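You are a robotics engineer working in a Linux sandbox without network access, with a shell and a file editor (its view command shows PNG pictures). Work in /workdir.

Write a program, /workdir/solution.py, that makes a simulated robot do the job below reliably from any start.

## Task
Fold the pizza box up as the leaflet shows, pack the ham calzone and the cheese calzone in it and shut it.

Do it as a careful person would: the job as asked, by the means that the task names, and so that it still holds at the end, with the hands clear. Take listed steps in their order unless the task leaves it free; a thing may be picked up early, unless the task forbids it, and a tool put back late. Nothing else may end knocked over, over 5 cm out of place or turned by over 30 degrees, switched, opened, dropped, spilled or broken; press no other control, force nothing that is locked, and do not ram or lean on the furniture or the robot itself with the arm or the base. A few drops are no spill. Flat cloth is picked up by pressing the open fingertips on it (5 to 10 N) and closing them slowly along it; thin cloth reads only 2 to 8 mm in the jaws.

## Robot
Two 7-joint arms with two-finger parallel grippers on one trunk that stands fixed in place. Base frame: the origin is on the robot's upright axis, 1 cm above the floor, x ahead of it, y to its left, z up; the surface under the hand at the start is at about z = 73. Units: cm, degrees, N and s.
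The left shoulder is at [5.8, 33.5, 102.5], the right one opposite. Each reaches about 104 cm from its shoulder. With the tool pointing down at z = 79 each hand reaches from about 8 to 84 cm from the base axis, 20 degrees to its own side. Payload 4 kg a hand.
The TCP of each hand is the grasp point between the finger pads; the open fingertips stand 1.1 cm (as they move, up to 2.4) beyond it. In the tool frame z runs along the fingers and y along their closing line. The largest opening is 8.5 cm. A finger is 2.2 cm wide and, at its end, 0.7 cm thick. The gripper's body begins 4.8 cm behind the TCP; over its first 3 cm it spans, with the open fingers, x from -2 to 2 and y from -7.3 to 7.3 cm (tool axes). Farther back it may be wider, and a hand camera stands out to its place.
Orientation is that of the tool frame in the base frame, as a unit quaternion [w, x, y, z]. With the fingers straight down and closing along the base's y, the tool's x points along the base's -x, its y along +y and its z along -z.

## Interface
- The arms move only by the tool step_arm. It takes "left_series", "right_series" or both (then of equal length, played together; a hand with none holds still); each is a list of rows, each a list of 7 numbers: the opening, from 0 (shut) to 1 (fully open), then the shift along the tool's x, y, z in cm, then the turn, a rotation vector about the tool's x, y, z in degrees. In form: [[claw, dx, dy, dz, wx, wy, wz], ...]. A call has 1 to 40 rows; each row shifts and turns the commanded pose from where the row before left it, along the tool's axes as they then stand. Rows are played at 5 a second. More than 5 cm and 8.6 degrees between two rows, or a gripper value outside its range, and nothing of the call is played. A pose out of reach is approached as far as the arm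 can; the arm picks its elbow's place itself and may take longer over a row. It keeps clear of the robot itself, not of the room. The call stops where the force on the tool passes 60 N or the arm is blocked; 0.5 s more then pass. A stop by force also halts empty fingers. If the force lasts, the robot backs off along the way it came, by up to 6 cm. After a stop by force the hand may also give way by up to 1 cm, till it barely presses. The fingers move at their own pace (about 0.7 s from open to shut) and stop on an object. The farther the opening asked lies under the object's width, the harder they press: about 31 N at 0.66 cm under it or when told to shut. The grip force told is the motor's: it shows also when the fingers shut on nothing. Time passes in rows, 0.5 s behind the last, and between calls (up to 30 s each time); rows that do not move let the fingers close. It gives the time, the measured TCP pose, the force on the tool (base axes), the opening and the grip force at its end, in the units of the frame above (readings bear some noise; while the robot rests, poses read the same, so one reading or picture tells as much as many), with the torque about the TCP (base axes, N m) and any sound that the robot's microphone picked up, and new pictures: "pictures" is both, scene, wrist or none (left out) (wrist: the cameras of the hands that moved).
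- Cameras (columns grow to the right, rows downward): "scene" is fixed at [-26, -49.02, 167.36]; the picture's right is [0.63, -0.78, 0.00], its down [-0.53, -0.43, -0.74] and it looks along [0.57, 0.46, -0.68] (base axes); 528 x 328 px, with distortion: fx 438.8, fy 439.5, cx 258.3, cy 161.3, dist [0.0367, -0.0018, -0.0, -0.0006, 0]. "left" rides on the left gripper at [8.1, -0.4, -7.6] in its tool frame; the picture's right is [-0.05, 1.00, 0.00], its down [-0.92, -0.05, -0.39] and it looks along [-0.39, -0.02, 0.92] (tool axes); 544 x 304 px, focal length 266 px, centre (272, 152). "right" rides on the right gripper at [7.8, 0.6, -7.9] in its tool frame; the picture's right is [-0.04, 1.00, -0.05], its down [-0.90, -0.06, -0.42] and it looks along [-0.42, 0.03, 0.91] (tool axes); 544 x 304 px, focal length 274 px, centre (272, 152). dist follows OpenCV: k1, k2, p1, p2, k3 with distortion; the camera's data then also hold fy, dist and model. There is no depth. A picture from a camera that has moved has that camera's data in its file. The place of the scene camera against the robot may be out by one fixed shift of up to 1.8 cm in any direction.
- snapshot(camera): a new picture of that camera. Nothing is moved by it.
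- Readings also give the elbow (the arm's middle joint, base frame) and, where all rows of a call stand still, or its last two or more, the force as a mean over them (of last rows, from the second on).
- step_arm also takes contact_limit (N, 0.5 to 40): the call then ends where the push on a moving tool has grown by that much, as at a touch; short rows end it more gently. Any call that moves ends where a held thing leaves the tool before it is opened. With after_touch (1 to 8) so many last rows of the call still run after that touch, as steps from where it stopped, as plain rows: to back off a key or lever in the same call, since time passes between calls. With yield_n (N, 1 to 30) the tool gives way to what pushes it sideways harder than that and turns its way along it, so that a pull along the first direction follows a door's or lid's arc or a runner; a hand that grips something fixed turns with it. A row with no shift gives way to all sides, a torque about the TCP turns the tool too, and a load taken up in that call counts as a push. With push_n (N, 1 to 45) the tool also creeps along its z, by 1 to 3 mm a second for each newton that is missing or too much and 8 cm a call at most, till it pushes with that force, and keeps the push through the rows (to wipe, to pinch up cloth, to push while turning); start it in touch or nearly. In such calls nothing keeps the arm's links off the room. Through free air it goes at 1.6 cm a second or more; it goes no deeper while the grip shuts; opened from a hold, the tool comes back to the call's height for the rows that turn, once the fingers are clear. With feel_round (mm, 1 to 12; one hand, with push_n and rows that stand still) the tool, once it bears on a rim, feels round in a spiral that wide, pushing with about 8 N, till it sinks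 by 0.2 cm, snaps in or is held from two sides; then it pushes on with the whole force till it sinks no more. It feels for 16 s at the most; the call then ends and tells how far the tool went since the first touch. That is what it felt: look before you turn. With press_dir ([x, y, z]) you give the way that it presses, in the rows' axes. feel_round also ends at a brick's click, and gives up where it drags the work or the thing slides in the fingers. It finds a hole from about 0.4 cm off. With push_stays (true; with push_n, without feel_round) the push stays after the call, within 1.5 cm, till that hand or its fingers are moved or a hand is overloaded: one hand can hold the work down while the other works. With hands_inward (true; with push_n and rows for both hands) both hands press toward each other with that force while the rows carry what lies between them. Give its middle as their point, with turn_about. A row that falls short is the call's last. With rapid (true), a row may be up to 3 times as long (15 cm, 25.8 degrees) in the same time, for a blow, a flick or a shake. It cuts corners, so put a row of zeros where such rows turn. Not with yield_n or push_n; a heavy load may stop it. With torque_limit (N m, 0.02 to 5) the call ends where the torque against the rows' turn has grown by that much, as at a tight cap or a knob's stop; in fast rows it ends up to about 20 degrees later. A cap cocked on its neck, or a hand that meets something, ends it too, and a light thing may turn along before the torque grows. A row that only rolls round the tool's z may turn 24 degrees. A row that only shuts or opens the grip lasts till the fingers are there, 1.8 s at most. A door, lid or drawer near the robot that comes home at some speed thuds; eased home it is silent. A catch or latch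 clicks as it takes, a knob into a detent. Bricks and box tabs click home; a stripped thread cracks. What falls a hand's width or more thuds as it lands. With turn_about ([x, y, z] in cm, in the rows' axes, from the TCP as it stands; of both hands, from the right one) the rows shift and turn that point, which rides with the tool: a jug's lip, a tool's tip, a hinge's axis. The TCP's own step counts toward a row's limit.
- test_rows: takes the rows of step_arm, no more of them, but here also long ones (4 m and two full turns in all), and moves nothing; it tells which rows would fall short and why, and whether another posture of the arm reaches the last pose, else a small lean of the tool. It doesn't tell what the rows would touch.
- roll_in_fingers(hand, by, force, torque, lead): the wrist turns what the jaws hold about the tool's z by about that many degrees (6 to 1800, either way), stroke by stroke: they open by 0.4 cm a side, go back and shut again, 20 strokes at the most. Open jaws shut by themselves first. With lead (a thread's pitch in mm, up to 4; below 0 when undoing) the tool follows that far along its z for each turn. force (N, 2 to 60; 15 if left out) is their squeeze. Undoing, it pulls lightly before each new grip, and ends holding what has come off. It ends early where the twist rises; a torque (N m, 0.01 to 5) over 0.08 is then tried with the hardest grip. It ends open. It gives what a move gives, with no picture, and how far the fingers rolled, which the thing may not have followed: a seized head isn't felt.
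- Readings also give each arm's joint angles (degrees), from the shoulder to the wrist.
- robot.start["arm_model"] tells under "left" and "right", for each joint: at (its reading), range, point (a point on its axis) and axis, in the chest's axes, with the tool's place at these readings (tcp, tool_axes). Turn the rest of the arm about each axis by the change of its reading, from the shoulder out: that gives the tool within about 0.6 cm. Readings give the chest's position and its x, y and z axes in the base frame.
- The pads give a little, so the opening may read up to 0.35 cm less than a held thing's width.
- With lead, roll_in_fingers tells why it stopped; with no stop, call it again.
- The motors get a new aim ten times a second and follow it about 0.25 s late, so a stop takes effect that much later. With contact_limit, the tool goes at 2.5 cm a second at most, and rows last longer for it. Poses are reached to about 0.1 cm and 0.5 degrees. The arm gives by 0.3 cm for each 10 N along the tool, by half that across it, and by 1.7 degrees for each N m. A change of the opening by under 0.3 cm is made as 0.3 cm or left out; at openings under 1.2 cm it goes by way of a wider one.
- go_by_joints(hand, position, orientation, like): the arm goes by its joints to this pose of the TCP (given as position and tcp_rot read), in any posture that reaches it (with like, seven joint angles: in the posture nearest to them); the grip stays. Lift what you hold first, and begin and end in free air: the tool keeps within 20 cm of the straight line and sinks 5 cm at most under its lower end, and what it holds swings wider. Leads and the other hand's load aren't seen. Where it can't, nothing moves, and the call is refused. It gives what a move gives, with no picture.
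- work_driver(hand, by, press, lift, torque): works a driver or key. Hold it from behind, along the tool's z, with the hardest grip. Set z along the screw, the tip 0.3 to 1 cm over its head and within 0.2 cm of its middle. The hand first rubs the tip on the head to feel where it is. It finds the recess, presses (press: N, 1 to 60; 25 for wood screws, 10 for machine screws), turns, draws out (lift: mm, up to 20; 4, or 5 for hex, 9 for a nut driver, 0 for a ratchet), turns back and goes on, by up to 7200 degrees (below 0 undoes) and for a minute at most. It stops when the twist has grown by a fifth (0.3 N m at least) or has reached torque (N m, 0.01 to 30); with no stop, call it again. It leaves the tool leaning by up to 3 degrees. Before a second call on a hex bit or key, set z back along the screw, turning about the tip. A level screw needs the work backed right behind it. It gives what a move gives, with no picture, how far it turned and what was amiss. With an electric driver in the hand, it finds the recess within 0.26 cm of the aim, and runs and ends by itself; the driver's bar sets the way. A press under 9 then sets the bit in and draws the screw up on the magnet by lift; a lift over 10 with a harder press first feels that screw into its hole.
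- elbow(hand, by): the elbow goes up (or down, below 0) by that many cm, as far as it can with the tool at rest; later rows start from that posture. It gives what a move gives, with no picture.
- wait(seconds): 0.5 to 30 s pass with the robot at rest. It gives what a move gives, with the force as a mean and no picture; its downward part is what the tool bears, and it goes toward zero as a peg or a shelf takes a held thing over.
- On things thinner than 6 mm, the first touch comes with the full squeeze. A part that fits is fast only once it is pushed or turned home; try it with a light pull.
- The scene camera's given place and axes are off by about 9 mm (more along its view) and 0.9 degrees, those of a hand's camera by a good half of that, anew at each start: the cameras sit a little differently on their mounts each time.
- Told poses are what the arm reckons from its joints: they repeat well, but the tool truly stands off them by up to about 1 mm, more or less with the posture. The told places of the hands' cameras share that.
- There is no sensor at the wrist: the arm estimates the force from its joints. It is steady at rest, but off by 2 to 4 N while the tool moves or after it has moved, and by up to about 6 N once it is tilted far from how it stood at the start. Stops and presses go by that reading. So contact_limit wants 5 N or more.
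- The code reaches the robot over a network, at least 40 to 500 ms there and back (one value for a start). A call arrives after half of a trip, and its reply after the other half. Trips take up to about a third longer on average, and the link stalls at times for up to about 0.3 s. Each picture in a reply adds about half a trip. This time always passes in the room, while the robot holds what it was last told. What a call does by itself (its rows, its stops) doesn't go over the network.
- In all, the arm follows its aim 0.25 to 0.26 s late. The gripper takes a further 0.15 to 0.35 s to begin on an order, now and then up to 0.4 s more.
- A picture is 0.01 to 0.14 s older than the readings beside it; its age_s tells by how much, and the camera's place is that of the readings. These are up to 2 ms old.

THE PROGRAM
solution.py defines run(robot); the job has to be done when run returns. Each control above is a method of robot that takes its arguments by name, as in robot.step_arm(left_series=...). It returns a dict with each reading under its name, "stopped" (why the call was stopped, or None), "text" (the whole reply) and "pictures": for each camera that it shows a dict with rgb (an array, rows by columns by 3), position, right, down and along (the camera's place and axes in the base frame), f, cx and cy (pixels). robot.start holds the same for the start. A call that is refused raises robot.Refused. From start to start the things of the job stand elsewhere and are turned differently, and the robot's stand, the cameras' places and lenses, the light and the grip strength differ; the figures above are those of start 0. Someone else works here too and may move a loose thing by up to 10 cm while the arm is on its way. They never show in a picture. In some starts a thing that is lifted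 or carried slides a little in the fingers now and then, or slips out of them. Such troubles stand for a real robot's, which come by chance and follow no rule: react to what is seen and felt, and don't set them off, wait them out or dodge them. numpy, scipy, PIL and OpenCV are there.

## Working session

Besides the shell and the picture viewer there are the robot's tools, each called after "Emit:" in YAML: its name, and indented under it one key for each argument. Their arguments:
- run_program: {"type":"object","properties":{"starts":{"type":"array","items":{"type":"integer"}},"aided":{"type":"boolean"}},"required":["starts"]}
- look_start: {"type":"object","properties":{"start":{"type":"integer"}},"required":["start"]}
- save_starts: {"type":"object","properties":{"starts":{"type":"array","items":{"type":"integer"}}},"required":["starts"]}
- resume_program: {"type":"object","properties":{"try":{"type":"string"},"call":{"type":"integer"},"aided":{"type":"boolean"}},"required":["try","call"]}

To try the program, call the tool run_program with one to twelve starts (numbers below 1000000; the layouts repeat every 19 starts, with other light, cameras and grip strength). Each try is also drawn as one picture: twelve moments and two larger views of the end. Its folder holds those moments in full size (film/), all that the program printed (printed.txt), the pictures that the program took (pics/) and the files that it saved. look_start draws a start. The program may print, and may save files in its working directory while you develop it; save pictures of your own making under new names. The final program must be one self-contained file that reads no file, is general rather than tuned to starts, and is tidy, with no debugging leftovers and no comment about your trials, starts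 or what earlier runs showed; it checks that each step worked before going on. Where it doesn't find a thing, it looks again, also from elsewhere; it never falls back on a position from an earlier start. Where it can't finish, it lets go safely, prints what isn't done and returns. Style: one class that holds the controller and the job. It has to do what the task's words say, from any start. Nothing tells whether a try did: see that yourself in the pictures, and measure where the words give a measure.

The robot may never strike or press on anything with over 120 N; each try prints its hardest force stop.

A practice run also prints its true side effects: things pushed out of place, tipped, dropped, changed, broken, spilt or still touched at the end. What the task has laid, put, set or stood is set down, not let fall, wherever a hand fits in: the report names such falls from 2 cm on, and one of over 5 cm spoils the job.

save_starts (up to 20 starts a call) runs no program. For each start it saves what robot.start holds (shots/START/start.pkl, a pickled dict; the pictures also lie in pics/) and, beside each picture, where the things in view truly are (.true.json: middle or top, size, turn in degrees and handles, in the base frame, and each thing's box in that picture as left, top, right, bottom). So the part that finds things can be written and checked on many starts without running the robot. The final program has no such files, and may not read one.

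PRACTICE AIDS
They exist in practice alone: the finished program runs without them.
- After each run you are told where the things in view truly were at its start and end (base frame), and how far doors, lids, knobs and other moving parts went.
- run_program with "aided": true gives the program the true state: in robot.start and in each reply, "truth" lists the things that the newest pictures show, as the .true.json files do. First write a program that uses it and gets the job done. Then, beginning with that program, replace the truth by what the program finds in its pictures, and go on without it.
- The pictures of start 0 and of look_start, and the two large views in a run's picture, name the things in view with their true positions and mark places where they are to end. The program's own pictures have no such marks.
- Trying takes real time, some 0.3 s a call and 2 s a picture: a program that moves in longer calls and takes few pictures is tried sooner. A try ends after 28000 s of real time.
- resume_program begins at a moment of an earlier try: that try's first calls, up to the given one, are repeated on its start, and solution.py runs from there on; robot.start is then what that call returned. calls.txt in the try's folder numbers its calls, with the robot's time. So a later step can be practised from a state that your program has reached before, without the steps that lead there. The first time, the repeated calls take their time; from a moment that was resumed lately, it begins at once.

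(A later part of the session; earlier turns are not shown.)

```bash
cd /workdir && cat src/00_head.py src/10_init.py src/20_motion.py
```

```text
"""Folds a pizza box from its blank, packs two calzones in it and shuts it.

One hand pins the card to the table while the other raises a panel by its edge and
bends it well past upright, so that it stays up after springing back.

Units are cm, degrees and N. The box frame has its origin on the table under the middle
of the box's floor, y toward the lid, x to the right and z up.
"""
from itertools import product
from types import SimpleNamespace

import cv2
import numpy as np
from scipy.ndimage import map_coordinates
from scipy.optimize import least_squares
from scipy.spatial.transform import Rotation

X, Y, Z = np.eye(3)
HANDS = ("left", "right")
OTHER = {"left": "right", "right": "left"}

# The arms: link lengths, joint senses and the joint angles that a plan may use.
UPPER_ARM, FOREARM, WRIST_TO_TCP = 42.08, 31.43, 30.95
JOINT_SENSE = {"left": np.array([-1, 1, 1, 1, 1, 1, 1]), "right": np.array([1, 1, -1, 1, -1, 1, -1])}
JOINT_LIMIT = np.array([160, 118, 160, 139, 160, 110, 163])
ARM_STIFFNESS = 15
SWIVELS = np.array([-45, -30, -15, 0, 15, 30, 45])

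# The gripper: its stroke, the end face of the shut fingers and balls (x, y, z, radius) that cover it.
JAW_STROKE, FINGER_WIDTH, FINGER_THICKNESS, TIP = 8.5, 2.2, 0.68, 2.4
HAND_BALLS = np.array([
    (0, 0, 1.3, 1.3), (0, 0, -1, 1.7), (0, 1.5, -3.5, 2), (0, -1.5, -3.5, 2), (0, 4.1, -7, 2.4), (0, -4.1, -7, 2.4),
    (0, 0, -8, 3.8), (0, 0, -11.5, 4), (0, 0, -16, 4.6), (0, 0, -21, 4.6), (8, 0, -9, 2.7), (-4, 0, -11, 2.5),
    (5.5, 2.5, -15.5, 2.7), (5.5, -2.5, -15.5, 2.7), (0, 0, -26, 4.7), (0, 0, -31, 5.2)])
RADII = np.r_[HAND_BALLS[:, 3], 4.5, 4.5, 4.5, 4.8, 6, 5.3, 5.3, 5.5]
WRIST_BALL = 14

# The blank: half the floor's width, panel lengths and where the lid's creases lie.
CARD = 0.3
HALF, WALL, WALL_TOP, INNER_WALL = 7.65, 4.3, 0.7, 4.0
EAR_CREASE, FRONT_EAR, BACK_EAR = 7.33, 5.4, 4.86
LID_HALF, LID_END, WING, FLAP = 7.2, 26.26, 3.4, 3.4


def cos(angle):
    return np.cos(np.radians(angle))


def sin(angle):
    return np.sin(np.radians(angle))


def norm(vectors):
    return np.linalg.norm(vectors, axis=-1)


def unit(vectors):
    return vectors / np.maximum(norm(vectors), 1e-9)[..., None]


def turn(axis, angles):
    """Rotation matrices about an axis."""
    vectors = np.radians(angles)[..., None] * np.asarray(axis, float)
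    return Rotation.from_rotvec(vectors.reshape(-1, 3)).as_matrix().reshape(vectors.shape + (3,))


def attitude(heading, lean=0, toward=0):
    """Tool axes with the fingers down, the camera on the side of `heading` and the wrist leaning `toward`."""
    return turn([-sin(toward), cos(toward), 0], lean) @ turn(Z, heading) @ np.diag([1.0, -1, -1])


def along_line(corners, spacing):
    """Evenly spaced points on a chain of straight lines."""
    corners = np.asarray(corners, float)
    parts = [np.linspace(a, b, int(norm(b - a) / spacing) + 1, endpoint=False) for a, b in zip(corners, corners[1:])]
    return np.vstack(parts + [corners[-1:]])


class PizzaBoxPacker:
    """The controller and the job. A step that cannot be done raises RuntimeError."""

    def __init__(self, robot):
        self.robot = robot
        self.reading = robot.start
        chest = np.array(robot.start["chest position"])
        self.shoulder = {"left": chest + (6, 33, 0), "right": chest + (6, -33, 0)}
        self.aim = {hand: self.pose(hand) for hand in HANDS}
        self.opening = {hand: min(robot.start[hand + "_width"], JAW_STROKE) for hand in HANDS}
        self.pinning = None
        self.table = 73.5
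        self.box = np.zeros(3)
        self.obstacles = {}
        self.folds = dict.fromkeys(["side-1", "side1", "ear-1-1", "ear1-1", "ear-11", "ear11", "front", "top", "inner",
                                    "wing-1", "wing1", "flap", "back", "lid"], 0.0)

    # ---- Moving the hands ----

    def pose(self, hand):
        w, x, y, z = self.reading[hand + "_tcp_rot"]
        return np.array(self.reading[hand + "_position"], float), Rotation.from_quat([x, y, z, w]).as_matrix()

    def force(self, hand):
        return np.array(self.reading[hand + "_wrist_force"], float)

    def rows(self, hand, poses, pace):
        """Rows that lead in straight lines through poses (place, axes and maybe opening), at most `pace` cm each."""
        rows = []
        for goal, goal_axes, *opening in poses:
            (place, axes), width = self.aim[hand], self.opening[hand]
            widen = opening[0] - width if opening else 0
            spin = Rotation.from_matrix(axes.T @ goal_axes).as_rotvec(degrees=True)
            count = int(np.ceil(max(1, norm(goal - place) / pace, abs(widen) / pace, norm(spin) / 8)))
            for step in range(count):
                shift = (axes @ turn(spin, step / count)).T @ (goal - place)
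                claw = np.clip((width + widen * (step + 1) / count) / JAW_STROKE, 0, 1)
                rows.append([claw, *(shift / count), *(spin / count)])
            self.aim[hand], self.opening[hand] = (goal, goal_axes), width + widen
        return np.array(rows).tolist()

    def glide(self, hand, poses=(), pace=3.0, rest=0, **options):
        """Moves through the poses and rests for some rows. Returns False where a touch or a slip ended the move."""
        if len(poses):
            balls = self.balls_along(hand, [self.pose(hand), *poses])
            for gaps in self.gap(balls, self.balls_now(OTHER[hand]), RADII), self.room_gap(balls):
                if gaps.min() < min(gaps[0] - 0.3, -0.7):
                    raise RuntimeError(f"the {hand} arm has no room for its move")
        rows = self.rows(hand, poses, pace)
        rows += self.rows(hand, [self.aim[hand]] * rest, pace)
        for first in range(0, len(rows), 40):
            self.reading = self.robot.step_arm(**{hand + "_series": rows[first:first + 40]}, **options)
            stop = self.reading["stopped"] or next((key for key in self.reading if "out of reach" in key), None)
            if stop:
                self.aim = {each: self.pose(each) for each in HANDS}
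                if "as much as was asked" in stop or "left the tool" in stop:
                    return False
                raise RuntimeError(stop)
        return True

    def set_jaws(self, hand, width):
        if abs(width - self.opening[hand]) > 0.05:
            self.opening[hand] = float(np.clip(width, 0, JAW_STROKE))
            self.glide(hand, rest=2)

    def pin(self, hand, pose, force=44):
        """Comes down on the card at this pose and keeps pressing it straight on the table."""
        place, axes = pose
        press = dict(push_n=force, push_stays=True, press_dir=(axes.T @ -Z).tolist())
        self.glide(hand, [(place + Z * 0.8, axes)])
        self.glide(hand, rest=6, **press)
        for _ in range(3):
            sideways = self.force(hand) * (1, 1, 0)
            if norm(sideways) > 4 or self.force(hand)[2] < 0.9 * force:
                self.glide(hand, [(self.aim[hand][0] + sideways / ARM_STIFFNESS, axes)], pace=0.4, rest=2, **press)
        self.aim[hand] = self.pose(hand)
        self.pinning = hand
        if self.force(hand)[2] < force / 2:
            raise RuntimeError("the holding hand does not bear on the box")

    def unpin(self):
        hand, self.pinning = self.pinning, None
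        if hand:
            place, axes = self.aim[hand] = self.pose(hand)
            self.glide(hand, [(place + Z * 0.5, axes)])
            while self.force(hand)[2] > 6 and self.pose(hand)[0][2] < place[2] + 1:
                self.aim[hand] = self.pose(hand)
                self.glide(hand, [(self.aim[hand][0] + Z * 1.2, axes)], pace=0.7)
            self.aim[hand] = self.pose(hand)

    def rise(self, hand, height=8):
        """Lifts the fingertips straight up to this height over the table, once the other arm has made way."""
        place, axes = self.pose(hand)
        missing = self.table + height - (place + TIP * axes[:, 2])[2]
        if missing > 1.2:
            way = [(place + Z * part, axes) for part in np.linspace(0, missing, 3)]
            self.stand_aside(OTHER[hand], self.balls_along(hand, way[1:]), 0)
            self.glide(hand, way[-1:])

    # ---- The arms' postures and what they may hit ----

    def solve_arm(self, hand, places, axes, swivels):
        """Joint angles and elbows for tool poses, with the elbow swung to the left by `swivels`."""
        shoulder = self.shoulder[hand]
        reach = places - WRIST_TO_TCP * axes[..., 2] - shoulder
        span, ahead = norm(reach)[..., None], unit(reach)
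        up = unit(Z - ahead * ahead[..., 2:])
        foot = np.minimum((UPPER_ARM ** 2 - FOREARM ** 2 + span ** 2) / (2 * span), UPPER_ARM - 1e-3)
        aside = up * cos(swivels)[..., None] + np.cross(up, ahead) * sin(swivels)[..., None]
        upper = foot * ahead + np.sqrt(UPPER_ARM ** 2 - foot ** 2) * aside
        u, f = unit(upper), unit(reach - upper)
        hinge = unit(np.cross(u, f))
        wrist = np.stack([np.cross(hinge, f), hinge, f], -2) @ axes
        joints = np.degrees(np.stack([
            np.arctan2(u[..., 1], u[..., 0]), np.arccos(u[..., 2]),
            np.arctan2(hinge[..., 2], -np.cross(hinge, u)[..., 2]), np.arccos(np.clip((u * f).sum(-1), -1, 1)),
            np.arctan2(wrist[..., 1, 2], wrist[..., 0, 2]), np.arccos(np.clip(wrist[..., 2, 2], -1, 1)),
            np.arctan2(-wrist[..., 2, 1], wrist[..., 2, 0])], -1))
        flipped = joints * [1, 1, 1, 1, 1, -1, 1] + [0, 0, 0, 0, 180, 0, 180]
        joints = np.where(abs(joints[..., 4:5]) > 100, flipped, joints)
        return (joints * JOINT_SENSE[hand] + 180) % 360 - 180, shoulder + upper

    def place_arm(self, hand, joints):
        """Tool poses and elbows for joint angles."""
        q = np.moveaxis(joints * JOINT_SENSE[hand], -1, 0)
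        upper = turn(Z, q[0]) @ turn(Y, q[1]) @ turn(Z, q[2])
        fore = upper @ turn(Y, q[3])
        axes = fore @ turn(Z, q[4]) @ turn(Y, q[5]) @ turn(Z, q[6] + 180)
        elbows = self.shoulder[hand] + UPPER_ARM * upper[..., 2]
        return elbows + FOREARM * fore[..., 2] + WRIST_TO_TCP * axes[..., 2], axes, elbows

    def posture(self, hand):
        """The model's joint angles and swivel that match the readings."""
        swivels = np.arange(-100.0, 101)
        joints, elbows = self.solve_arm(hand, *self.pose(hand), swivels)
        best = norm(elbows - self.reading[hand + "_elbow"]).argmin()
        read = np.array(self.reading[hand + "_joint angles"])
        twins = np.array([joints[best], joints[best] * [1, 1, 1, 1, 1, -1, 1] + [0, 0, 0, 0, 180, 0, 180]])
        offsets = (twins - read + 180) % 360 - 180
        return read + offsets[norm(offsets).argmin()], swivels[best]

    def balls(self, hand, places, axes, elbows):
        """Centres of the balls that cover the hand and the arm."""
        gripper = places[..., None, :] + HAND_BALLS[:, :3] @ np.swapaxes(axes, -1, -2)
        wrists, elbows = (places - WRIST_TO_TCP * axes[..., 2])[..., None, :], elbows[..., None, :]
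        fore = wrists + (elbows - wrists) * np.linspace(0.2, 1, 5)[:, None]
        upper = elbows + (self.shoulder[hand] - elbows) * np.linspace(0.2, 0.6, 3)[:, None]
        return np.concatenate([np.broadcast_to(gripper, fore.shape[:-2] + gripper.shape[-2:]), fore, upper], -2)

    def balls_now(self, hand):
        return self.balls(hand, *self.pose(hand), np.array(self.reading[hand + "_elbow"]))

    def balls_along(self, hand, poses):
        places, axes = np.array([pose[0] for pose in poses]), np.array([pose[1] for pose in poses])
        return self.balls(hand, places, axes, self.solve_arm(hand, places, axes, self.posture(hand)[1])[1])

    @staticmethod
    def gap(balls, others, other_radii, first=0):
        """Least distance from each set of an arm's balls (from the `first` on) to some other balls."""
        radii, balls = RADII[first:balls.shape[-2]], balls[..., first:, :]
        squares = (balls ** 2).sum(-1)[..., None] + (others ** 2).sum(-1) - 2 * balls @ others.T
        return ((np.sqrt(np.maximum(squares, 0)) - other_radii).min(-1, initial=99) - radii).min(-1)

    def room_gap(self, balls):
        """Least distance from each set of balls to the room, whose obstacles are bounded by planes."""
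        gaps = np.full(balls.shape[:-1], 99.0)
        gaps[..., 4:] = balls[..., 4:, 2] - self.table
        for planes in self.obstacles.values():
            gaps = np.minimum(gaps, (balls @ planes[:, :3].T - planes[:, 3]).max(-1))
        return (gaps - RADII).min(-1)

    def postures(self, hand, places, axes, costs):
        """The usable postures for candidate strokes (n, key poses, ...), cheapest first."""
        index, swivels = np.repeat(np.arange(len(places)), len(SWIVELS)), np.tile(SWIVELS, len(places))
        joints, elbows = self.solve_arm(hand, places[index], axes[index], swivels[:, None])
        slack = np.minimum((JOINT_LIMIT - abs(joints)).min((1, 2)), joints[..., 3].min(1) - 24)
        keep = (slack > 0) & (np.ptp(joints, axis=1).max(1) < 90)
        index, swivels, joints, elbows, slack = index[keep], swivels[keep], joints[keep], elbows[keep], slack[keep]
        balls = self.balls(hand, places[index], axes[index], elbows)
        gaps = self.room_gap(balls).min(1)
        costs = (np.asarray(costs)[index] + (swivels / 45) ** 2 + np.maximum(0, 1 - slack / 15)
                 + np.maximum(0, 2 - gaps / 2) + np.maximum(0, 2 - abs(joints[..., 5]).min(1) / 10)
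                 + abs(joints[:, 0] - self.reading[hand + "_joint angles"]).max(1) / 150)
        order = [i for i in costs.argsort() if gaps[i] > 0.5]
        return SimpleNamespace(index=index[order], swivels=swivels[order], balls=balls[order], costs=costs[order])

    def routes(self, hand, pose, swivel):
        """Yields chains of joint angles that lead to a pose without touching anything, shortest first."""
        start, start_swivel = self.posture(hand)
        goal = self.solve_arm(hand, *pose, np.array(swivel))[0]
        others, card = self.balls_now(OTHER[hand]), self.to_base(self.card_points(self.folds))

        def gaps(joints):
            balls = self.balls(hand, *self.place_arm(hand, joints))
            return np.stack([self.room_gap(balls) - 1.5, self.gap(balls, others, RADII) - 1.5,
                             self.gap(balls, card, 1.0), balls[..., 0, 2] - self.table - 5,
                             (JOINT_LIMIT + 5 - abs(joints)).min(-1), joints[..., 3] - 15], -1)

        def lifted(joints, end, end_swivel):
            place, axes = end
            home = unit((self.shoulder[hand] - place) * (1, 1, 0))
            shifts = np.array([Z * rise + home * back for rise, back in product((0, 5, 12, 20), (0, 7, 16))])
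            vias = self.solve_arm(hand, place + shifts, axes, np.array(end_swivel))[0]
            return np.vstack([joints, vias[1:]])

        def clear(a, b):
            key = a.tobytes() + b.tobytes()
            if key not in known:
                known[key] = (gaps(np.linspace(a, b, int(abs(b - a).max() / 2) + 3)) > least).all()
            return known[key]

        known, (at_start, at_goal) = {}, gaps(np.array([start, goal]))
        least = np.minimum(np.minimum(at_start, np.maximum(at_goal, -1.2)) - 0.3, 0)
        chains = []
        for out, back in product(lifted(start, self.pose(hand), start_swivel), lifted(goal, pose, swivel)):
            for middle in (out, np.r_[out[:6], back[6]], np.r_[back[:6], out[6]]):
                chain = np.array([start, out, middle, back, goal])
                chains.append(chain[np.r_[True, np.diff(chain, axis=0).any(1)]])
        chains.sort(key=lambda chain: (abs(np.diff(chain, axis=0)).max(1) + 20).sum())
        return (chain[1:] for chain in chains if all(map(clear, chain, chain[1:])))

    def try_travel(self, hand, pose, swivel):
        """Takes the hand through free air to a pose. Returns whether there was a way."""
        chain = next(self.routes(hand, pose, swivel), None)
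        for joints in () if chain is None else chain:
            self.swing(hand, joints)
        return chain is not None

    def swing(self, hand, joints):
        """Goes straight to these joint angles, or else leads the tool along the same way by rows."""
        places, turns, _ = self.place_arm(hand, np.linspace(self.posture(hand)[0], joints, 9)[1:])
        try:
            self.reading = self.robot.go_by_joints(
                hand=hand, position=places[-1].tolist(), like=joints.tolist(),
                orientation=np.roll(Rotation.from_matrix(turns[-1]).as_quat(), 1).tolist())
        except self.robot.Refused:
            self.glide(hand, list(zip(places, turns)))
        self.aim[hand] = places[-1], turns[-1]
        if self.reading["stopped"]:
            self.aim = {each: self.pose(each) for each in HANDS}
            raise RuntimeError(f"the {hand} arm was stopped on its way")

    def stand_aside(self, hand, keep_clear, margin):
        """Parks the hand at least `margin` away from the other arm's balls in all postures of `keep_clear`."""
        others, radii = keep_clear.reshape(-1, 3), np.tile(RADII, len(keep_clear))
        if self.gap(self.balls_now(hand), others, radii) > margin:
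            return
        place, axes = self.pose(hand)
        heading = np.degrees(np.arctan2(axes[1, 0], axes[0, 0]))
        spots = [(self.shoulder[hand] * (1, 1, 0) + (x, y, self.table + z), attitude(angle)) for x, y, z, angle in
                 product(range(24, 60, 8), range(-32, 33, 8), (14, 24, 36), (heading, -60, 0, 60))]
        places, turns = (np.array(part)[:, None] for part in zip(*spots))
        found = self.postures(hand, places, turns, norm(places[:, 0] - place) / 15)
        free = np.minimum(self.gap(found.balls[:, 0], others, radii) - margin,
                          self.gap(found.balls[:, 0], self.balls_now(OTHER[hand]), RADII)) > 2
        for i in np.flatnonzero(free)[:25]:
            if self.try_travel(hand, spots[found.index[i]], found.swivels[i]):
                return
        raise RuntimeError(f"the {hand} hand finds no room to stand aside")

    def travel(self, hand, pose, swivel, stroke_balls):
        """Takes the hand to the pose where a stroke begins; the other hand makes way unless it is pinning."""
        if self.pinning is None:
            self.stand_aside(OTHER[hand], stroke_balls, 1.5)
        if self.try_travel(hand, pose, swivel):
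            return
        if self.pinning is None:
            self.stand_aside(OTHER[hand], np.vstack([stroke_balls, [self.balls_now(hand)]]), 9)
            if self.try_travel(hand, pose, swivel):
                return
        raise RuntimeError(f"the {hand} hand finds no free way")
```

```bash
cd /workdir && cat src/30_box.py src/40_fold.py
```

```text
    # ---- The box as a model ----

    def to_base(self, points):
        return np.asarray(points, float) @ turn(Z, self.box[2]).T + (*self.box[:2], self.table)

    def to_box(self, points):
        return (np.asarray(points, float) - (*self.box[:2], self.table)) @ turn(Z, self.box[2])

    @staticmethod
    def panels(folds):
        """The outline of each panel in the box frame, at the middle of the card, for these fold angles."""
        front, top, inner = -HALF - WALL, -HALF - WALL - WALL_TOP, -HALF - WALL - WALL_TOP - INNER_WALL
        back, edge = HALF + WALL, HALF + WALL

        def mirrored(*half):
            return list(half) + [(-x, y) for x, y in reversed(half)]

        # name: parent, a point on the crease, the way out from it, outline
        parts = {
            "floor": (None, None, None, mirrored((HALF, -HALF), (HALF, HALF))),
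            "front": ("floor", (0, -HALF), -Y, mirrored((HALF, -HALF), (HALF, front))),
            "top": ("front", (0, front), -Y, mirrored((7.3, front), (7.3, top))),
            "inner": ("top", (0, top), -Y, mirrored((7.3, top), (7.1, inner), (5.8, inner), (5.6, inner - 0.27),
                                                    (2.7, inner - 0.27), (2.5, inner))),
            "back": ("floor", (0, HALF), Y, mirrored((HALF, HALF), (HALF, back))),
            "lid": ("back", (0, back), Y, mirrored((LID_HALF, back), (LID_HALF, LID_END))),
            "flap": ("lid", (0, LID_END), Y, mirrored((6.7, LID_END), (5.5, LID_END + FLAP)))}
        for sx in (-1, 1):
            side = [(HALF, -EAR_CREASE), (edge, -EAR_CREASE), (edge, EAR_CREASE), (HALF, EAR_CREASE)]
            wing = [(LID_HALF, 12.4), (8.5, 12.9), (9.6, 14.0), (10.3, 15.2), (LID_HALF + WING, 16.3),
                    (LID_HALF + WING, 24.2), (LID_HALF, 25.4)]
            parts[f"side{sx}"] = "floor", (sx * HALF, 0), sx * X, np.array(side) * (sx, 1)
            parts[f"wing{sx}"] = "lid", (sx * LID_HALF, 0), sx * X, np.array(wing) * (sx, 1)
            for sy, end in ((-1, EAR_CREASE + FRONT_EAR), (1, EAR_CREASE + BACK_EAR)):
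                ear = [(7.8, EAR_CREASE), (7.8, end), (10.8, end), (11.8, end - 2), (11.8, EAR_CREASE)]
                parts[f"ear{sx}{sy}"] = f"side{sx}", (0, sy * EAR_CREASE), sy * Y, np.array(ear) * (sx, sy)
        outlines = {}
        for name, (_, _, _, outline) in parts.items():
            points, link = np.c_[outline, np.full(len(outline), CARD / 2)], name
            while link != "floor":
                parent, crease, out, _ = parts[link]
                pivot = np.r_[crease, CARD / 2]
                points, link = (points - pivot) @ turn(np.cross(out, Z), folds[link]).T + pivot, parent
            outlines[name] = points
        return outlines

    def card_points(self, folds):
        """Points on the rims of the panels that stand off the table."""
        points = np.vstack([along_line(outline, 1.2) for outline in self.panels(folds).values()])
        return points[points[:, 2] > 1.5]

    def finger(self, point, axes, facing=(0, 0, 0)):
        """The pose that puts the shut fingers' tip on a box point: the rim of the tip that leads toward `facing`."""
        lead = axes.T @ facing
        rim = np.clip(lead[:2] * 8, -1, 1) * (FINGER_WIDTH / 2, FINGER_THICKNESS)
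        axes = turn(Z, self.box[2]) @ axes
        return self.to_base(point) - axes @ (*rim, TIP), axes

    def jaws(self, point, axes, width):
        """The pose and opening that put the middle between the open fingertips on a box point."""
        tip = TIP + 5.715 * (np.sqrt(1 - (width / 11.43 - 0.103) ** 2) - 0.9947)
        axes = turn(Z, self.box[2]) @ axes
        return self.to_base(point) - axes[:, 2] * tip, axes, width

    # ---- Planning a step for two hands ----

    def pin_choices(self, spots, folds):
        """Box-frame poses that put the lowest corner of the shut fingers on a spot and keep off raised card."""
        leans = [(0, 0)] + list(product((14, 26, 38), range(0, 360, 30)))
        choices = list(product(range(0, 360, 45), leans))
        axes = np.array([attitude(heading, *lean) for heading, lean in choices])
        corners = np.c_[np.clip(-8 * axes[:, 2, :2], -1, 1) * (FINGER_WIDTH / 2, FINGER_THICKNESS),
                        np.full(len(axes), TIP)]
        spots = np.repeat(np.array(spots, float), len(axes), 0)
        copies = len(spots) // len(axes)
        places = spots[:, :3] - np.tile(np.einsum("nij,nj->ni", axes, corners), (copies, 1))
        costs = spots[:, 3] + np.tile([(lean / 30) ** 2 for _, (lean, _) in choices], copies)
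        axes = np.tile(axes, (copies, 1, 1))
        balls = places[:, None] + HAND_BALLS[:, :3] @ np.swapaxes(axes, 1, 2)
        card = np.vstack([self.card_points(each) for each in folds])
        keep = self.gap(balls, card, 0.9, first=0 if spots[0, 2] < 1 else 2) > 0
        return places[keep], axes[keep], costs[keep]

    def plan_pair(self, strokes, pins):
        """Picks the working hand, one of the strokes (key poses, cost, tag) and a pinning pose that suit each other."""
        places = np.array([[place for place, _ in poses] for poses, _, _ in strokes])
        axes = np.array([[axes for _, axes in poses] for poses, _, _ in strokes])
        pin_places, pin_axes = self.to_base(pins[0]), turn(Z, self.box[2]) @ pins[1]
        best = SimpleNamespace(cost=np.inf)
        for hand in HANDS:
            work = self.postures(hand, places, axes, [cost for _, cost, _ in strokes])
            if not len(work.costs) or work.costs[0] > best.cost:
                continue
            hold = self.postures(OTHER[hand], pin_places[:, None], pin_axes[:, None], pins[2])
            for index, swivel, balls, cost in zip(work.index, work.swivels, work.balls, work.costs):
                count = min(np.searchsorted(hold.costs, best.cost - cost), 1200)
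                if not count:
                    break
                alive, gaps = np.arange(count), np.full(count, 99.0)
                for key_balls in balls[::-1]:
                    gaps = np.minimum(gaps, self.gap(hold.balls[alive, 0], key_balls, RADII))
                    alive, gaps = alive[gaps > 0.3], gaps[gaps > 0.3]
                arms = self.gap(hold.balls[alive, 0], balls[-1, WRIST_BALL:], RADII[WRIST_BALL:], first=WRIST_BALL)
                totals = cost + hold.costs[alive] + np.maximum(0, 2.5 - gaps) + np.maximum(0, 2 - arms / 4)
                if len(alive) and totals.min() < best.cost:
                    i = alive[totals.argmin()]
                    best = SimpleNamespace(
                        cost=totals.min(), hand=hand, start=strokes[index][0][0], tag=strokes[index][2], swivel=swivel,
                        balls=balls, pin=(pin_places[hold.index[i]], pin_axes[hold.index[i]]),
                        pin_swivel=hold.swivels[i], pin_balls=hold.balls[i])
        return best

    def take_places(self, plan):
        """Brings both hands to where a planned step begins, with the holder pinning the box."""
        if not np.isfinite(plan.cost):
            raise RuntimeError("the hands cannot both reach the box")
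        holder = OTHER[plan.hand]
        self.unpin()
        for hand in HANDS:
            self.rise(hand)
            self.set_jaws(hand, 0)
        place, axes = plan.pin
        self.travel(holder, (place + Z * 8, axes), plan.pin_swivel, np.vstack([plan.pin_balls, plan.pin_balls + Z * 8]))
        self.pin(holder, plan.pin)
        self.travel(plan.hand, plan.start, plan.swivel, plan.balls)


    # ---- Folding ----

    def begin_stroke(self, points, headings, spots, **after):
        """Pins the box on one of the spots and brings the other hand over the first point, fingers down."""
        strokes = [([self.finger(point, attitude(heading)) for point in points], cost, attitude(heading))
                   for heading, cost in headings.items()]
        plan = self.plan_pair(strokes, self.pin_choices(spots, [self.folds, self.folds | after]))
        self.take_places(plan)
        self.find_box_again()
        return plan.hand, plan.tag

    def at_crease(self, crease, out, axes):
        """Two ways to name a pose of the finger's leading rim: by distance and height, or behind a tilted panel."""
        axes = turn(np.cross(out, Z), 2) @ axes

        def at(far, high):
            return self.finger(np.r_[crease, high] + out * far, axes, -out)

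        def behind(angle, radius):
            return at(radius * cos(angle) + CARD / 2 * sin(angle), radius * sin(angle) + CARD / 2 * (1 - cos(angle)))

        return at, behind

    def bear_on_edge(self, hand, at, far, high, force=20):
        """Pushes an edge toward its crease until it bears with this force. Returns the distance aimed at."""
        out = at(1, 0)[0] - at(0, 0)[0]
        for _ in range(4):
            self.glide(hand, [at(far, high)], pace=0.4, rest=1)
            far += self.follow_holder() @ -out
            missing = force - self.force(hand) @ out
            if missing < 3:
                return far
            far -= min(missing / ARM_STIFFNESS, 0.7)
        raise RuntimeError("the finger finds no hold on the card's edge")

    def raise_panel(self, name, crease, out, length, peak, spots):
        """Lifts a flat panel by friction on its edge, then bends it over to `peak` degrees."""
        keys = [np.r_[crease, high] + out * far for far, high in ((length + 2, 8), (length + 2, 0), (-2, 1.5))]
        heading = np.degrees(np.arctan2(out[1], out[0]))
        hand, axes = self.begin_stroke(keys, {heading + 90 * i: 2 * (i % 2) for i in range(4)}, spots, **{name: 80})
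        at, behind = self.at_crease(crease, out, axes)
        self.glide(hand, [at(length + 1, 6.5), at(length + 1, 0.8)])
        self.glide(hand, [at(length + 0.6, -0.05)], pace=0.4)
        radius = self.bear_on_edge(hand, at, length - 1.1, -0.05)
        self.glide(hand, [at(radius * cos(a), radius * sin(a) + min(a, 20) / 50) for a in range(10, 61, 10)], pace=0.35)
        self.glide(hand, [at(length * 0.7, length * 0.9), at(length + 0.4, length * 0.55), at(length + 0.4, 0.6),
                          at(length * 0.85, 0.6), *(behind(a, length - 0.9) for a in np.linspace(45, peak, 9))],
                   pace=0.6, rest=10)
        self.glide(hand, [*(behind(a, length - 0.6) for a in np.linspace(peak, 70, 5)), at(length * 0.5, 7)], pace=0.9)
        self.folds[name] = 86

    def raise_side(self, sx):
        spots = [(-sx * x, y, CARD, abs(y) / 4) for x, y in ((4.5, 0), (4.5, 3.5), (4.5, -3.5), (2.5, 0))]
        self.raise_panel(f"side{sx}", (sx * HALF, 0), sx * X, WALL, 161, spots)

    def raise_wing(self, sx):
        spots = [(-sx * x, 20 + y, CARD, abs(y) / 4) for x, y in ((4, 0), (4, 3), (4, -3.5), (2.5, 0))]
        self.raise_panel(f"wing{sx}", (sx * LID_HALF, 20), sx * X, WING, 165, spots)

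    def raise_flap(self):
        spots = [(x, 15, CARD, abs(x) / 4) for x in (-3, -1.5, 0, 1.5, 3)]
        self.raise_panel("flap", (0, LID_END), Y, FLAP, 185, spots)

    def turn_ear(self, sx, sy):
        """Sweeps an ear round the end of its side wall into the box."""
        keys = np.array([(12, 9, 8), (12, 9, 1.2), (4.6, 8.5, 1.2), (5, 5, 1.2)]) * (sx, sy, 1)
        spots = [(-sx * x, -sy * y, CARD, 0) for x, y in ((4.5, 0), (4, 4), (0, 4), (4, -3), (-3, 4))]
        hand, axes = self.begin_stroke(keys, dict.fromkeys((0, 90, 180, 270), 0), spots)

        def behind(angle, high=1.2, gap=0.0):
            along, facing = np.array([-sx * sin(angle), sy * cos(angle), 0]), np.array([sx * cos(angle), sy * sin(angle), 0])
            gap += CARD / 2 + abs(axes.T @ facing)[:2] @ (FINGER_WIDTH / 2, FINGER_THICKNESS)
            return self.finger((sx * 7.75, sy * EAR_CREASE, high) + 3.2 * along + gap * facing, axes)

        self.glide(hand, [behind(-30, 6.5, 1.5), behind(-30, gap=1.5)], pace=2)
        self.glide(hand, [behind(angle) for angle in np.linspace(-30, 155, 13)], pace=0.8, rest=6)
        self.glide(hand, [*(behind(angle) for angle in np.linspace(155, 80, 5)), behind(80, 7)], pace=1.2)
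        self.folds[f"ear{sx}{sy}"] = 82

    def raise_front(self):
        """Creases the inner wall while the front lies flat, then stands the front wall up."""
        keys = [(0, -18.7, 8), (0, -18.7, 0), (0, -9.5, 4)]
        spots = [(x, y, CARD, abs(x) / 8) for x, y in ((0, 3.5), (3, 3), (-3, 3), (0, 1))]
        hand, axes = self.begin_stroke(keys, {90: 0, 270: 0}, spots)
        at, behind = self.at_crease((0, -HALF - WALL - WALL_TOP), -Y, axes)
        self.glide(hand, [at(5, 6), at(5, 0.5)])
        self.glide(hand, [at(4.8, -0.35), at(3.4, -0.35)], pace=0.4, rest=1)
        self.glide(hand, [at(3.3, 1.3)], pace=0.4)
        far = self.bear_on_edge(hand, at, 2.1, 1.3, force=23)
        self.glide(hand, [at(far - 0.5, 2.0), at(far - 0.7, 3.0)], pace=0.3)
        self.glide(hand, [at(4.3, 2.2), at(4.3, 0.6)], pace=0.8)
        self.follow_holder()
        self.glide(hand, [at(3, 0.6), *(behind(a, 3.2) for a in np.linspace(45, 185, 9))], pace=0.6, rest=8)
        self.glide(hand, [*(behind(a, 3.4) for a in (150, 120, 90, 70)), at(1.4, 0.8)], pace=0.8)

        at, behind = self.at_crease((0, -HALF), -Y, axes)
        self.glide(hand, [at(5.75, -0.05)], pace=0.4)
        radius = self.bear_on_edge(hand, at, 4.0, -0.05, force=16)
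        self.glide(hand, [behind(a, radius) for a in range(10, 51, 10)], pace=0.35)
        self.glide(hand, [behind(a, 4) for a in (60, 70, 80, 90)], pace=0.4, rest=5)
        self.glide(hand, [behind(70, 4.3), behind(50, 4.3), at(5.4, 3.5), at(5.4, 9)], pace=0.9)
        self.folds.update(front=45, top=7, inner=95)

    def follow_holder(self):
        """The pinned box goes along where the holding hand gives way."""
        place, axes = self.pose(self.pinning)
        shift = (place - self.aim[self.pinning][0]) * (1, 1, 0)
        self.box, self.aim[self.pinning] = self.box + shift, (place, axes)
        return shift

    def astride(self, outer, inner, heading):
        """The pose and opening that put the two fingertips on these (y, z) points of the box's middle plane."""
        span, middle = np.subtract(inner, outer), np.add(inner, outer) / 2
        return self.jaws((0, *middle), turn(X, np.degrees(np.arctan2(span[1], span[0]))) @ attitude(heading), norm(span))

    def roll_inner_wall(self):
        keys = ((-13, 9), (-5.8, 12.4)), ((-13, 2.8), (-5.8, 6.2)), ((-8.5, 4), (-2.5, 4)), ((-8, 1), (-7, 1))
        spots = [(x, y, CARD, abs(x) / 8) for x, y in ((0, 3.5), (3, 3), (-3, 3), (0, 1.5))]
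        strokes = [([self.astride(*key, heading)[:2] for key in keys], 0, heading) for heading in (0, 180)]
        plan = self.plan_pair(strokes, self.pin_choices(spots, [self.folds]))
        self.take_places(plan)
        self.find_box_again()
        hand, heading = plan.hand, plan.tag
        self.set_jaws(hand, 8)
        self.glide(hand, [self.astride(*keys[1], heading)], pace=2)
        for tips in (((-8.6, 3.6), (-2.5, 6.8)), ((-8.6, 3.6), (-5.2, 5.6)), ((-8.6, 3.6), (-5.2, 4.6)),
                     ((-8.5, 3.3), (-5.4, 3.3)), ((-8.3, 2.4), (-6.0, 2.4)), ((-8.0, 1.9), (-6.7, 1.9))):
            any(self.glide(hand, [self.astride(*tips, heading)], pace=0.4) for _ in range(3))
        self.set_jaws(hand, 0)
        return hand, heading

    def raise_back(self):
        """Takes a wing in the jaws and swings the lid and the back wall up as one piece."""
        def holding(sx, axes, angle, back_off=0.0):
            swing = turn(X, angle)
            point = (0, HALF, CARD / 2) + swing @ ((sx * (LID_HALF + 0.05), 10.5, 1.1) - axes[:, 2] * back_off)
            return self.finger(point, swing @ axes)

        strokes = [([holding(sx, attitude(heading, lean, 90), *key) for key in ((0, 7), (0,), (45,), (85,), (42, 6))],
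                    0, (sx, attitude(heading, lean, 90))) for sx, heading, lean in product((-1, 1), (90, 270), (15, 30, 45))]
        spots = [(x, y, CARD, 0) for x, y in product((-3.5, 0, 3.5), (-2.5, 1))]
        plan = self.plan_pair(strokes, self.pin_choices(spots, [self.folds | {"back": 90}]))
        self.take_places(plan)
        self.find_box_again()
        hand, (sx, axes) = plan.hand, plan.tag
        self.set_jaws(hand, 2.5)
        self.glide(hand, [holding(sx, axes, 0, 6), holding(sx, axes, 0)], pace=1.5)
        self.set_jaws(hand, 0)
        self.glide(hand, [holding(sx, axes, angle) for angle in np.linspace(0, 85, 18)], rest=5)
        self.glide(hand, [holding(sx, axes, angle) for angle in np.linspace(85, 42, 8)])
        self.set_jaws(hand, 2.5)
        self.glide(hand, [holding(sx, axes, 42, 6)])
        self.folds["back"] = 42
```

```bash
cd /workdir && cat dev/dbg.py dev/mk.py dev/last.sh dev/tr.py; cat /tmp/e.py
```

```text
import pickle, base64, traceback, time
np.set_printoptions(precision=1,suppress=True,linewidth=200)
_log=open('log.txt','w'); _all=open('all.txt','w')
def log(*a,both=True):
    for f in (_log,_all) if both else (_all,): f.write(' '.join(map(str,a))+'\n'); f.flush()
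SH={'left side':'LS','right side':'RS','left front ear':'LFE','right front ear':'RFE','left back ear':'LBE','right back ear':'RBE','front wall':'FW','wall top':'WT','inner wall':'IW','back wall':'BW','lid':'LID','left lid wing':'LW','right lid wing':'RW','lid flap':'FL'}
class Spy:
    def __init__(s,r): s.r=r; s.start=r.start; s.Refused=r.Refused; s.n=0; s.T={}; s.shown={}; s.job=None; s.loud=False; s.see(r.start)
    def see(s,rep):
        s.new={t['name'].replace('pizza box ',''):t for t in rep.get('truth') or []}; s.T.update(s.new)
    def changes(s):
        out=[]
        for k,v in SH.items():
            if k in s.new and abs(s.new[k]['now']-s.shown.get(k,0))>1.5: s.shown[k]=s.new[k]['now']; out.append(f"{v}={s.shown[k]:.0f}")
        for k in ('pizza box','ham calzone','cheese calzone'):
            b=s.new.get(k)
            if b:
                v=np.array([*b['centre'],b['yaw'],b['tilt']])
                if (abs(v-s.shown.get(k,0))>[.15,.15,.15,1.5,1.5]).any(): s.shown[k]=v; out.append(f'{k[:3]}{v}')
        return ' '.join(out)
    def __getattr__(s,name):
        def call(**kw):
            g=''
            if name=='go_by_joints':
                j=s.job; h=kw['hand']; B=j.balls(h,*j.place_arm(h,np.linspace(j.posture(h)[0],kw['like'],12))); O=j.balls_now(OTHER[h])
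                g='gaps '+' '.join(f'{v[0]:.1f}/{v.min():.1f}/{v[-1]:.1f}' for v in (j.gap(B,O[k:],RADII[k:],k) for k in (0,14)))
            try: rep=getattr(s.r,name)(**kw)
            except s.Refused as e: log('REFUSED',name,g or str(e)[:150]); raise
            s.n+=1; s.see(rep); j=s.job; out=f"{s.n} {name[:4]} t={rep.get('t')}"
            for h in HANDS:
                if (h+'_series' in kw or kw.get('hand')==h) and h+'_position' in rep:
                    R=Rotation.from_quat(np.roll(rep[h+'_tcp_rot'],-1)).as_matrix(); p=np.array(rep[h+'_position']); w=rep[h+'_width']
                    tip=TIP+5.715*(np.sqrt(1-(w/11.43-0.103)**2)-0.9947)
                    out+=f" {h[0]}{j.to_box(p+R[:,2]*tip)} F{np.round(rep[h+'_wrist_force']@turn(Z,j.box[2])).astype(int)}"+(f" w{w} g{rep[h+'_finger_force']:.0f}" if w>0.05 else '')
            if j.pinning and j.pinning+'_position' in rep:
                d=(rep[j.pinning+'_position']-j.aim[j.pinning][0])@turn(Z,j.box[2])
                if abs(d-s.shown.get('d',0)).max()>.15: s.shown['d']=d; out+=f' pin{d}'
            ex={k:v for k,v in rep.items() if k not in ('text','taken','t','truth','pictures','chest position','chest axes') and v is not None and not k.startswith(('left_','right_'))}
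            ex={k:v for k,v in ex.items() if 'so far' not in k and 'joints allow' not in k and 'stopped in' not in k}
            log(out,g,'#',s.changes(),ex or '',both=s.loud or bool(ex))
            return rep
        return call
class Dbg(PizzaBoxPacker):
    def __init__(s,robot):
        spy=Spy(robot); spy.job=s; super().__init__(spy)
        if STATE:
            d=pickle.loads(base64.b64decode(STATE)); spy.n=d.pop('n'); spy.T=d.pop('T')|spy.T; s.__dict__.update(d)
    def mark(s,tag):
        r=s.robot
        log(f'== {tag} call {r.n} t={s.reading["t"]} box{s.box}',' '.join(f"{v}={r.T[k]['now']:.0f}"+'?'*(k not in r.new) for k,v in SH.items() if k in r.T and abs(r.T[k]['now'])>1))
        pickle.dump({k:v for k,v in s.__dict__.items() if k not in('robot','reading')}|{'n':r.n,'T':r.T},open(f'state{r.n}.pkl','wb'))
    def snap(s,*cams):
        for c in cams or ('scene',): s.robot.snapshot(camera=c)
    def true_box(s):
        T=s.robot.new; b=s.robot.T['pizza box']; c=np.array(b['centre'][:2]); yaw=b['yaw']
        P={'left side':(-7.65,0),'right side':(7.65,0),'front wall':(0,-7.65),'back wall':(0,7.65)}
        A=np.array([v for k,v in P.items() if k in T]+[(0,0)]); B=np.array([T[k]['pivot'][:2] for k in P if k in T]+[c])
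        if len(A)>3:
            yaw=np.degrees(np.angle((((B-B.mean(0))@[1,1j])*((A-A.mean(0))@[1,-1j])).sum())); c=B.mean(0)-turn(Z,yaw)[:2,:2]@A.mean(0)
        return np.array([*c,yaw])
class Aided(Dbg):
    def find_box_again(s): s.box=s.true_box()
    def room8(s):
        s.table=74.68; s.find_box_again()
        s.obstacles={'wall':np.array([[0,-1,0,-46.]]),'stove':np.array([[0,1,0,-23.],[0,0,1,97]]),'leaflet':np.array([[-.94,0,.34,-78*.94+.34*74.7],[0,0,1,102]])}
def run(robot):
    try: main(robot)
    except Exception: log(traceback.format_exc()[-700:])
"""mk.py final | mk.py EXPERIMENT.py [STATE.pkl]"""
import sys,glob,base64
s=''.join(open(f).read() for f in sorted(glob.glob('/workdir/src/*.py')))
open('/workdir/dev/core.py','w').write(s)
if len(sys.argv)>1:
    if sys.argv[1]!='final':
        st=base64.b64encode(open(sys.argv[2],'rb').read()).decode() if len(sys.argv)>2 else ''
        s+=f'\nSTATE="{st}"\n'+open('/workdir/dev/dbg.py').read()+open(sys.argv[1]).read()
    compile(s,'s','exec'); open('/workdir/solution.py','w').write(s)
#!/bin/bash
# usage: last.sh [npics] [pattern] [cols] [scale]
cd /workdir; date; d=$(ls -dt runs/* | head -1); echo $d; cat $d/log.txt; python3 dev/mont.py v/a.png ${3:-3} ${4:-1} $(ls $d/pics/*${2}.png | tail -${1:-9})
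import json,numpy as np,glob
def truth(i):
    T={}
    for c in ('scene','left','right'):
        for t in json.load(open(f'/workdir/shots/{i}/pics/000_{c}.true.json'))['things']: T[t['name']]=t
    return T
def starts(): return sorted([int(p.split('/')[-1]) for p in glob.glob('/workdir/shots/*')],key=lambda i:(i%19,i))
import cv2
def loadpic(p):
    d=json.load(open(p.replace('.png','.json'))); d={k:(np.array(v) if isinstance(v,list) else v) for k,v in d.items()}
    d['rgb']=cv2.imread(p)[:,:,::-1].copy(); return d
def proj(pic,P):
    d=np.asarray(P,float)-pic['position']; z=d@pic['along']; z=np.where(z<1e-3,1e-3,z); x=d@pic['right']/z; y=d@pic['down']/z
    if 'dist' in pic:
        k1,k2,p1,p2,k3=pic['dist']; r=np.minimum(x*x+y*y,3); k=1+k1*r+k2*r*r+k3*r**3
        x,y=x*k+2*p1*x*y+p2*(r+2*x*x),y*k+p1*(r+2*y*y)+2*p2*x*y
    return np.stack([pic['cx']+pic['f']*x,pic['cy']+pic.get('fy',pic['f'])*y],-1)
def ortho(pic,c,yaw,xr,yr,s):
    xs=np.arange(xr[0],xr[1],1/s); ys=np.arange(yr[0],yr[1],1/s)
    Y,X=np.meshgrid(ys,xs); a=np.radians(yaw)
    P=np.stack([c[0]+X*np.cos(a)-Y*np.sin(a),c[1]+X*np.sin(a)+Y*np.cos(a),np.full_like(X,c[2])],-1)
    uv=(proj(pic,P)-0.5).astype(np.float32)
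    return cv2.remap(pic['rgb'],uv[...,0],uv[...,1],cv2.INTER_CUBIC)
import pickle
def replies(d):
    out=[]
    with open(f'/workdir/runs/{d}/replies.pkl','rb') as f:
        while True:
            try: out.append(pickle.load(f))
            except EOFError: return out
def main(robot):
    s=Aided(robot); s.room8()
    s.raise_flap(); s.snap('scene'); s.mark('flap'); s.robot.loud=True
    s.raise_back(); s.snap('scene'); s.mark('back'); s.robot.loud=False
    def P(a,hd,rho=12.7,bw=90):
        b=min(a,bw); n=np.array([0,sin(a),-cos(a)])
        p=np.array([0,HALF+WALL*cos(b)+rho*cos(a),.15+WALL*sin(b)+rho*sin(a)])+.15*n
        return s.finger(p,attitude(hd,np.interp(a,(130,175),(20,0)),90),-n)
    A=lambda hd,z:s.finger((0,25,z),attitude(hd,20,90),-Y)
    strokes=[([A(hd,19),A(hd,8),P(60,hd),P(95,hd),P(135,hd)],0,hd) for hd in (90,270)]
    pl,ax,c=s.pin_choices([(x,-7.3,4.6,abs(x)/8) for x in (-5,0,5)],[s.folds|{'back':90,'lid':45}])
    plan=s.plan_pair(strokes,(pl,ax,c)); s.take_places(plan); s.snap(); s.find_box_again(); s.h,s.hd=h,hd=plan.hand,plan.tag; s.mark('ready'); s.robot.loud=True
    s.glide(h,[A(hd,8)]); s.glide(h,[P(a,hd) for a in range(30,91,10)],pace=1,pictures='scene'); s.glide(h,[P(a,hd) for a in range(95,136,10)],pace=.7,pictures='both')
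    s.unpin(); s.rise(OTHER[h],8); s.stand_aside(OTHER[h],s.balls_along(h,[P(a,hd) for a in (150,180)]),3); s.mark('half')
    for a in (150,160,165,170,175,180,183): s.glide(h,[P(a,hd,bw=82 if a<172 else 90)],pace=.5,pictures='both' if a in(165,180) else 'none')
    s.mark('shut'); s.glide(h,[P(170,hd)],pace=.3); s.rise(h,16); s.snap('scene',h); s.mark('end')
```

```bash
cd /workdir && ls runs/038_start8 runs/038_start8/pics runs/038_start8/film | head -60; cat runs/038_start8/log.txt; cat shots/8/pics/000_scene.true.json | head -c 5000
```

```text
runs/038_start8:
all.txt
calls.txt
film
film.png
log.txt
pics
printed.txt
solution.py
state190.pkl

runs/038_start8/film:
00_277s.png
01_294s.png
02_294s.png
03_312s.png
04_329s.png
05_348s.png
06_348s.png
07_364s.png
08_385s.png
09_406s.png
10_406s.png
11_406s.png

runs/038_start8/pics:
210_scene.json
210_scene.png
229_scene.json
229_scene.png
== flap call 190 t=405.6 box[ 38.2  12.  -88.9] LS=90 RS=90 LFE=90? RFE=90? LBE=82 RBE=82 FW=89? WT=93 IW=86 LW=88 RW=87 FL=98
Traceback (most recent call last):
  File "solution.py", line 700, in run
    try: main(robot)
         ~~~~^^^^^^^
  File "solution.py", line 705, in main
    s.raise_back(); s.snap('scene'); s.mark('back'); s.robot.loud=False
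    ~~~~~~~~~~~~^^
  File "solution.py", line 620, in raise_back
    self.take_places(plan)
    ~~~~~~~~~~~~~~~~^^^^^^
  File "solution.py", line 466, in take_places
    raise RuntimeError("the hands cannot both reach the box")
RuntimeError: the hands cannot both reach the box

{"time_s": 0.0, "things": [{"name": "pizza box", "centre": [40.5, 12.3, 74.8], "size": [15.3, 15.3, 0.3], "yaw": -89.0, "tilt": 0, "foot_top_z": [74.7, 75.0], "box": [177, 191, 255, 241]}, {"name": "ham calzone", "centre": [53.9, -9.2, 77.0], "size": [10.4, 4.8, 2.5], "yaw": 110.0, "tilt": 0, "foot_top_z": [75.7, 78.2], "box": [289, 245, 305, 255]}, {"name": "pizza box inside", "top": [40.7, 12.3, 75.0], "size": [12.6, 11.6], "yaw": -89.0}, {"name": "cheese calzone", "centre": [43.9, -10.2, 77.0], "size": [10.4, 4.8, 2.5], "yaw": -165.0, "tilt": 0, "foot_top_z": [75.7, 78.2], "box": [218, 260, 265, 292]}, {"name": "baking board", "centre": [49.1, -10.7, 75.2], "size": [13.9, 20.4, 1.0], "yaw": -89.0, "tilt": 0, "foot_top_z": [74.7, 75.7], "box": [216, 246, 321, 322]}, {"name": "pizza box left back ear", "centre": [50.2, 22.2, 74.8], "handles": [[52.0, 21.4, 74.8]], "moves": "turns", "axis": [0.01, -1.0, 0.0], "pivot": [47.7, 22.3, 74.8], "now": 0.0, "shut_open": [90.0, 0.0], "box": [237, 181, 260, 191]}, {"name": "pizza box back wall", "centre": [50.4, 12.4, 74.8], "moves": "turns", "axis": [0.01, -1.0, 0.0], "pivot": [48.2, 12.4, 74.8], "now": -0.0, "shut_open": [90.0, 0.0], "box": [241, 189, 276, 230]}, {"name": "pizza box left lid wing", "centre": [59.8, 21.4, 74.8], "handles": [[60.8, 22.5, 74.8]], "moves": "turns", "axis": [1.0, 0.01, 0.0], "pivot": [59.6, 19.8, 74.8], "now": 0.0, "shut_open": [90.0, 0.0], "box": [262, 177, 312, 190]}, {"name": "pizza box left side", "centre": [40.4, 22.1, 74.8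], "moves": "turns", "axis": [1.0, 0.01, 0.0], "pivot": [40.4, 20.0, 74.8], "now": 0.0, "shut_open": [90.0, 0.0], "box": [177, 182, 241, 199]}, {"name": "pizza box lid", "centre": [59.7, 12.6, 74.8], "moves": "turns", "axis": [0.01, -1.0, 0.0], "pivot": [52.5, 12.5, 74.8], "now": -0.0, "shut_open": [90.0, 0.0], "box": [260, 183, 338, 226]}, {"name": "pizza box right back ear", "centre": [50.4, 2.7, 74.8], "handles": [[52.2, 3.1, 74.8]], "moves": "turns", "axis": [0.01, -1.0, 0.0], "pivot": [48.0, 2.5, 74.8], "now": 0.0, "shut_open": [90.0, 0.0], "box": [255, 228, 281, 243]}, {"name": "pizza box right lid wing", "centre": [60.1, 3.7, 74.8], "handles": [[61.0, 2.7, 74.8]], "moves": "turns", "axis": [-1.0, -0.01, 0.0], "pivot": [59.8, 5.4, 74.8], "now": 0.0, "shut_open": [90.0, 0.0], "box": [278, 217, 336, 233]}, {"name": "pizza box lid flap", "centre": [68.5, 12.7, 74.8], "handles": [[69.5, 12.7, 74.8]], "moves": "turns", "axis": [0.01, -1.0, 0.0], "pivot": [66.8, 12.7, 74.8], "now": 0.0, "shut_open": [90.0, 0.0], "box": [330, 191, 350, 216]}, {"name": "pizza box right side", "centre": [40.7, 2.5, 74.8], "moves": "turns", "axis": [-1.0, -0.01, 0.0], "pivot": [40.6, 4.7, 74.8], "now": 0.0, "shut_open": [90.0, 0.0], "box": [184, 230, 259, 254]}, {"name": "pizza box left front ear", "centre": [30.4, 22.0, 74.8], "handles": [[28.3, 21.1, 74.8]], "moves": "turns", "axis": [-0.01, 1.0, 0.0], "pivot": [33.1, 22.1, 74.8], "now": -0.0, "shut_open": [90.0, 0.0], "box": [154, 190, 178, 202]}, {"name": "pizza box front wall", "centre": [30.7, 12.2, 74.8], "moves": "turns", "axis": [-0.01, 1.0, 0.0], "pivot": [32.9, 12.2, 74.8], "now": -0.0, "shut_open": [90.0, 0.0], "box": [157, 199, 182, 244]}]}
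```

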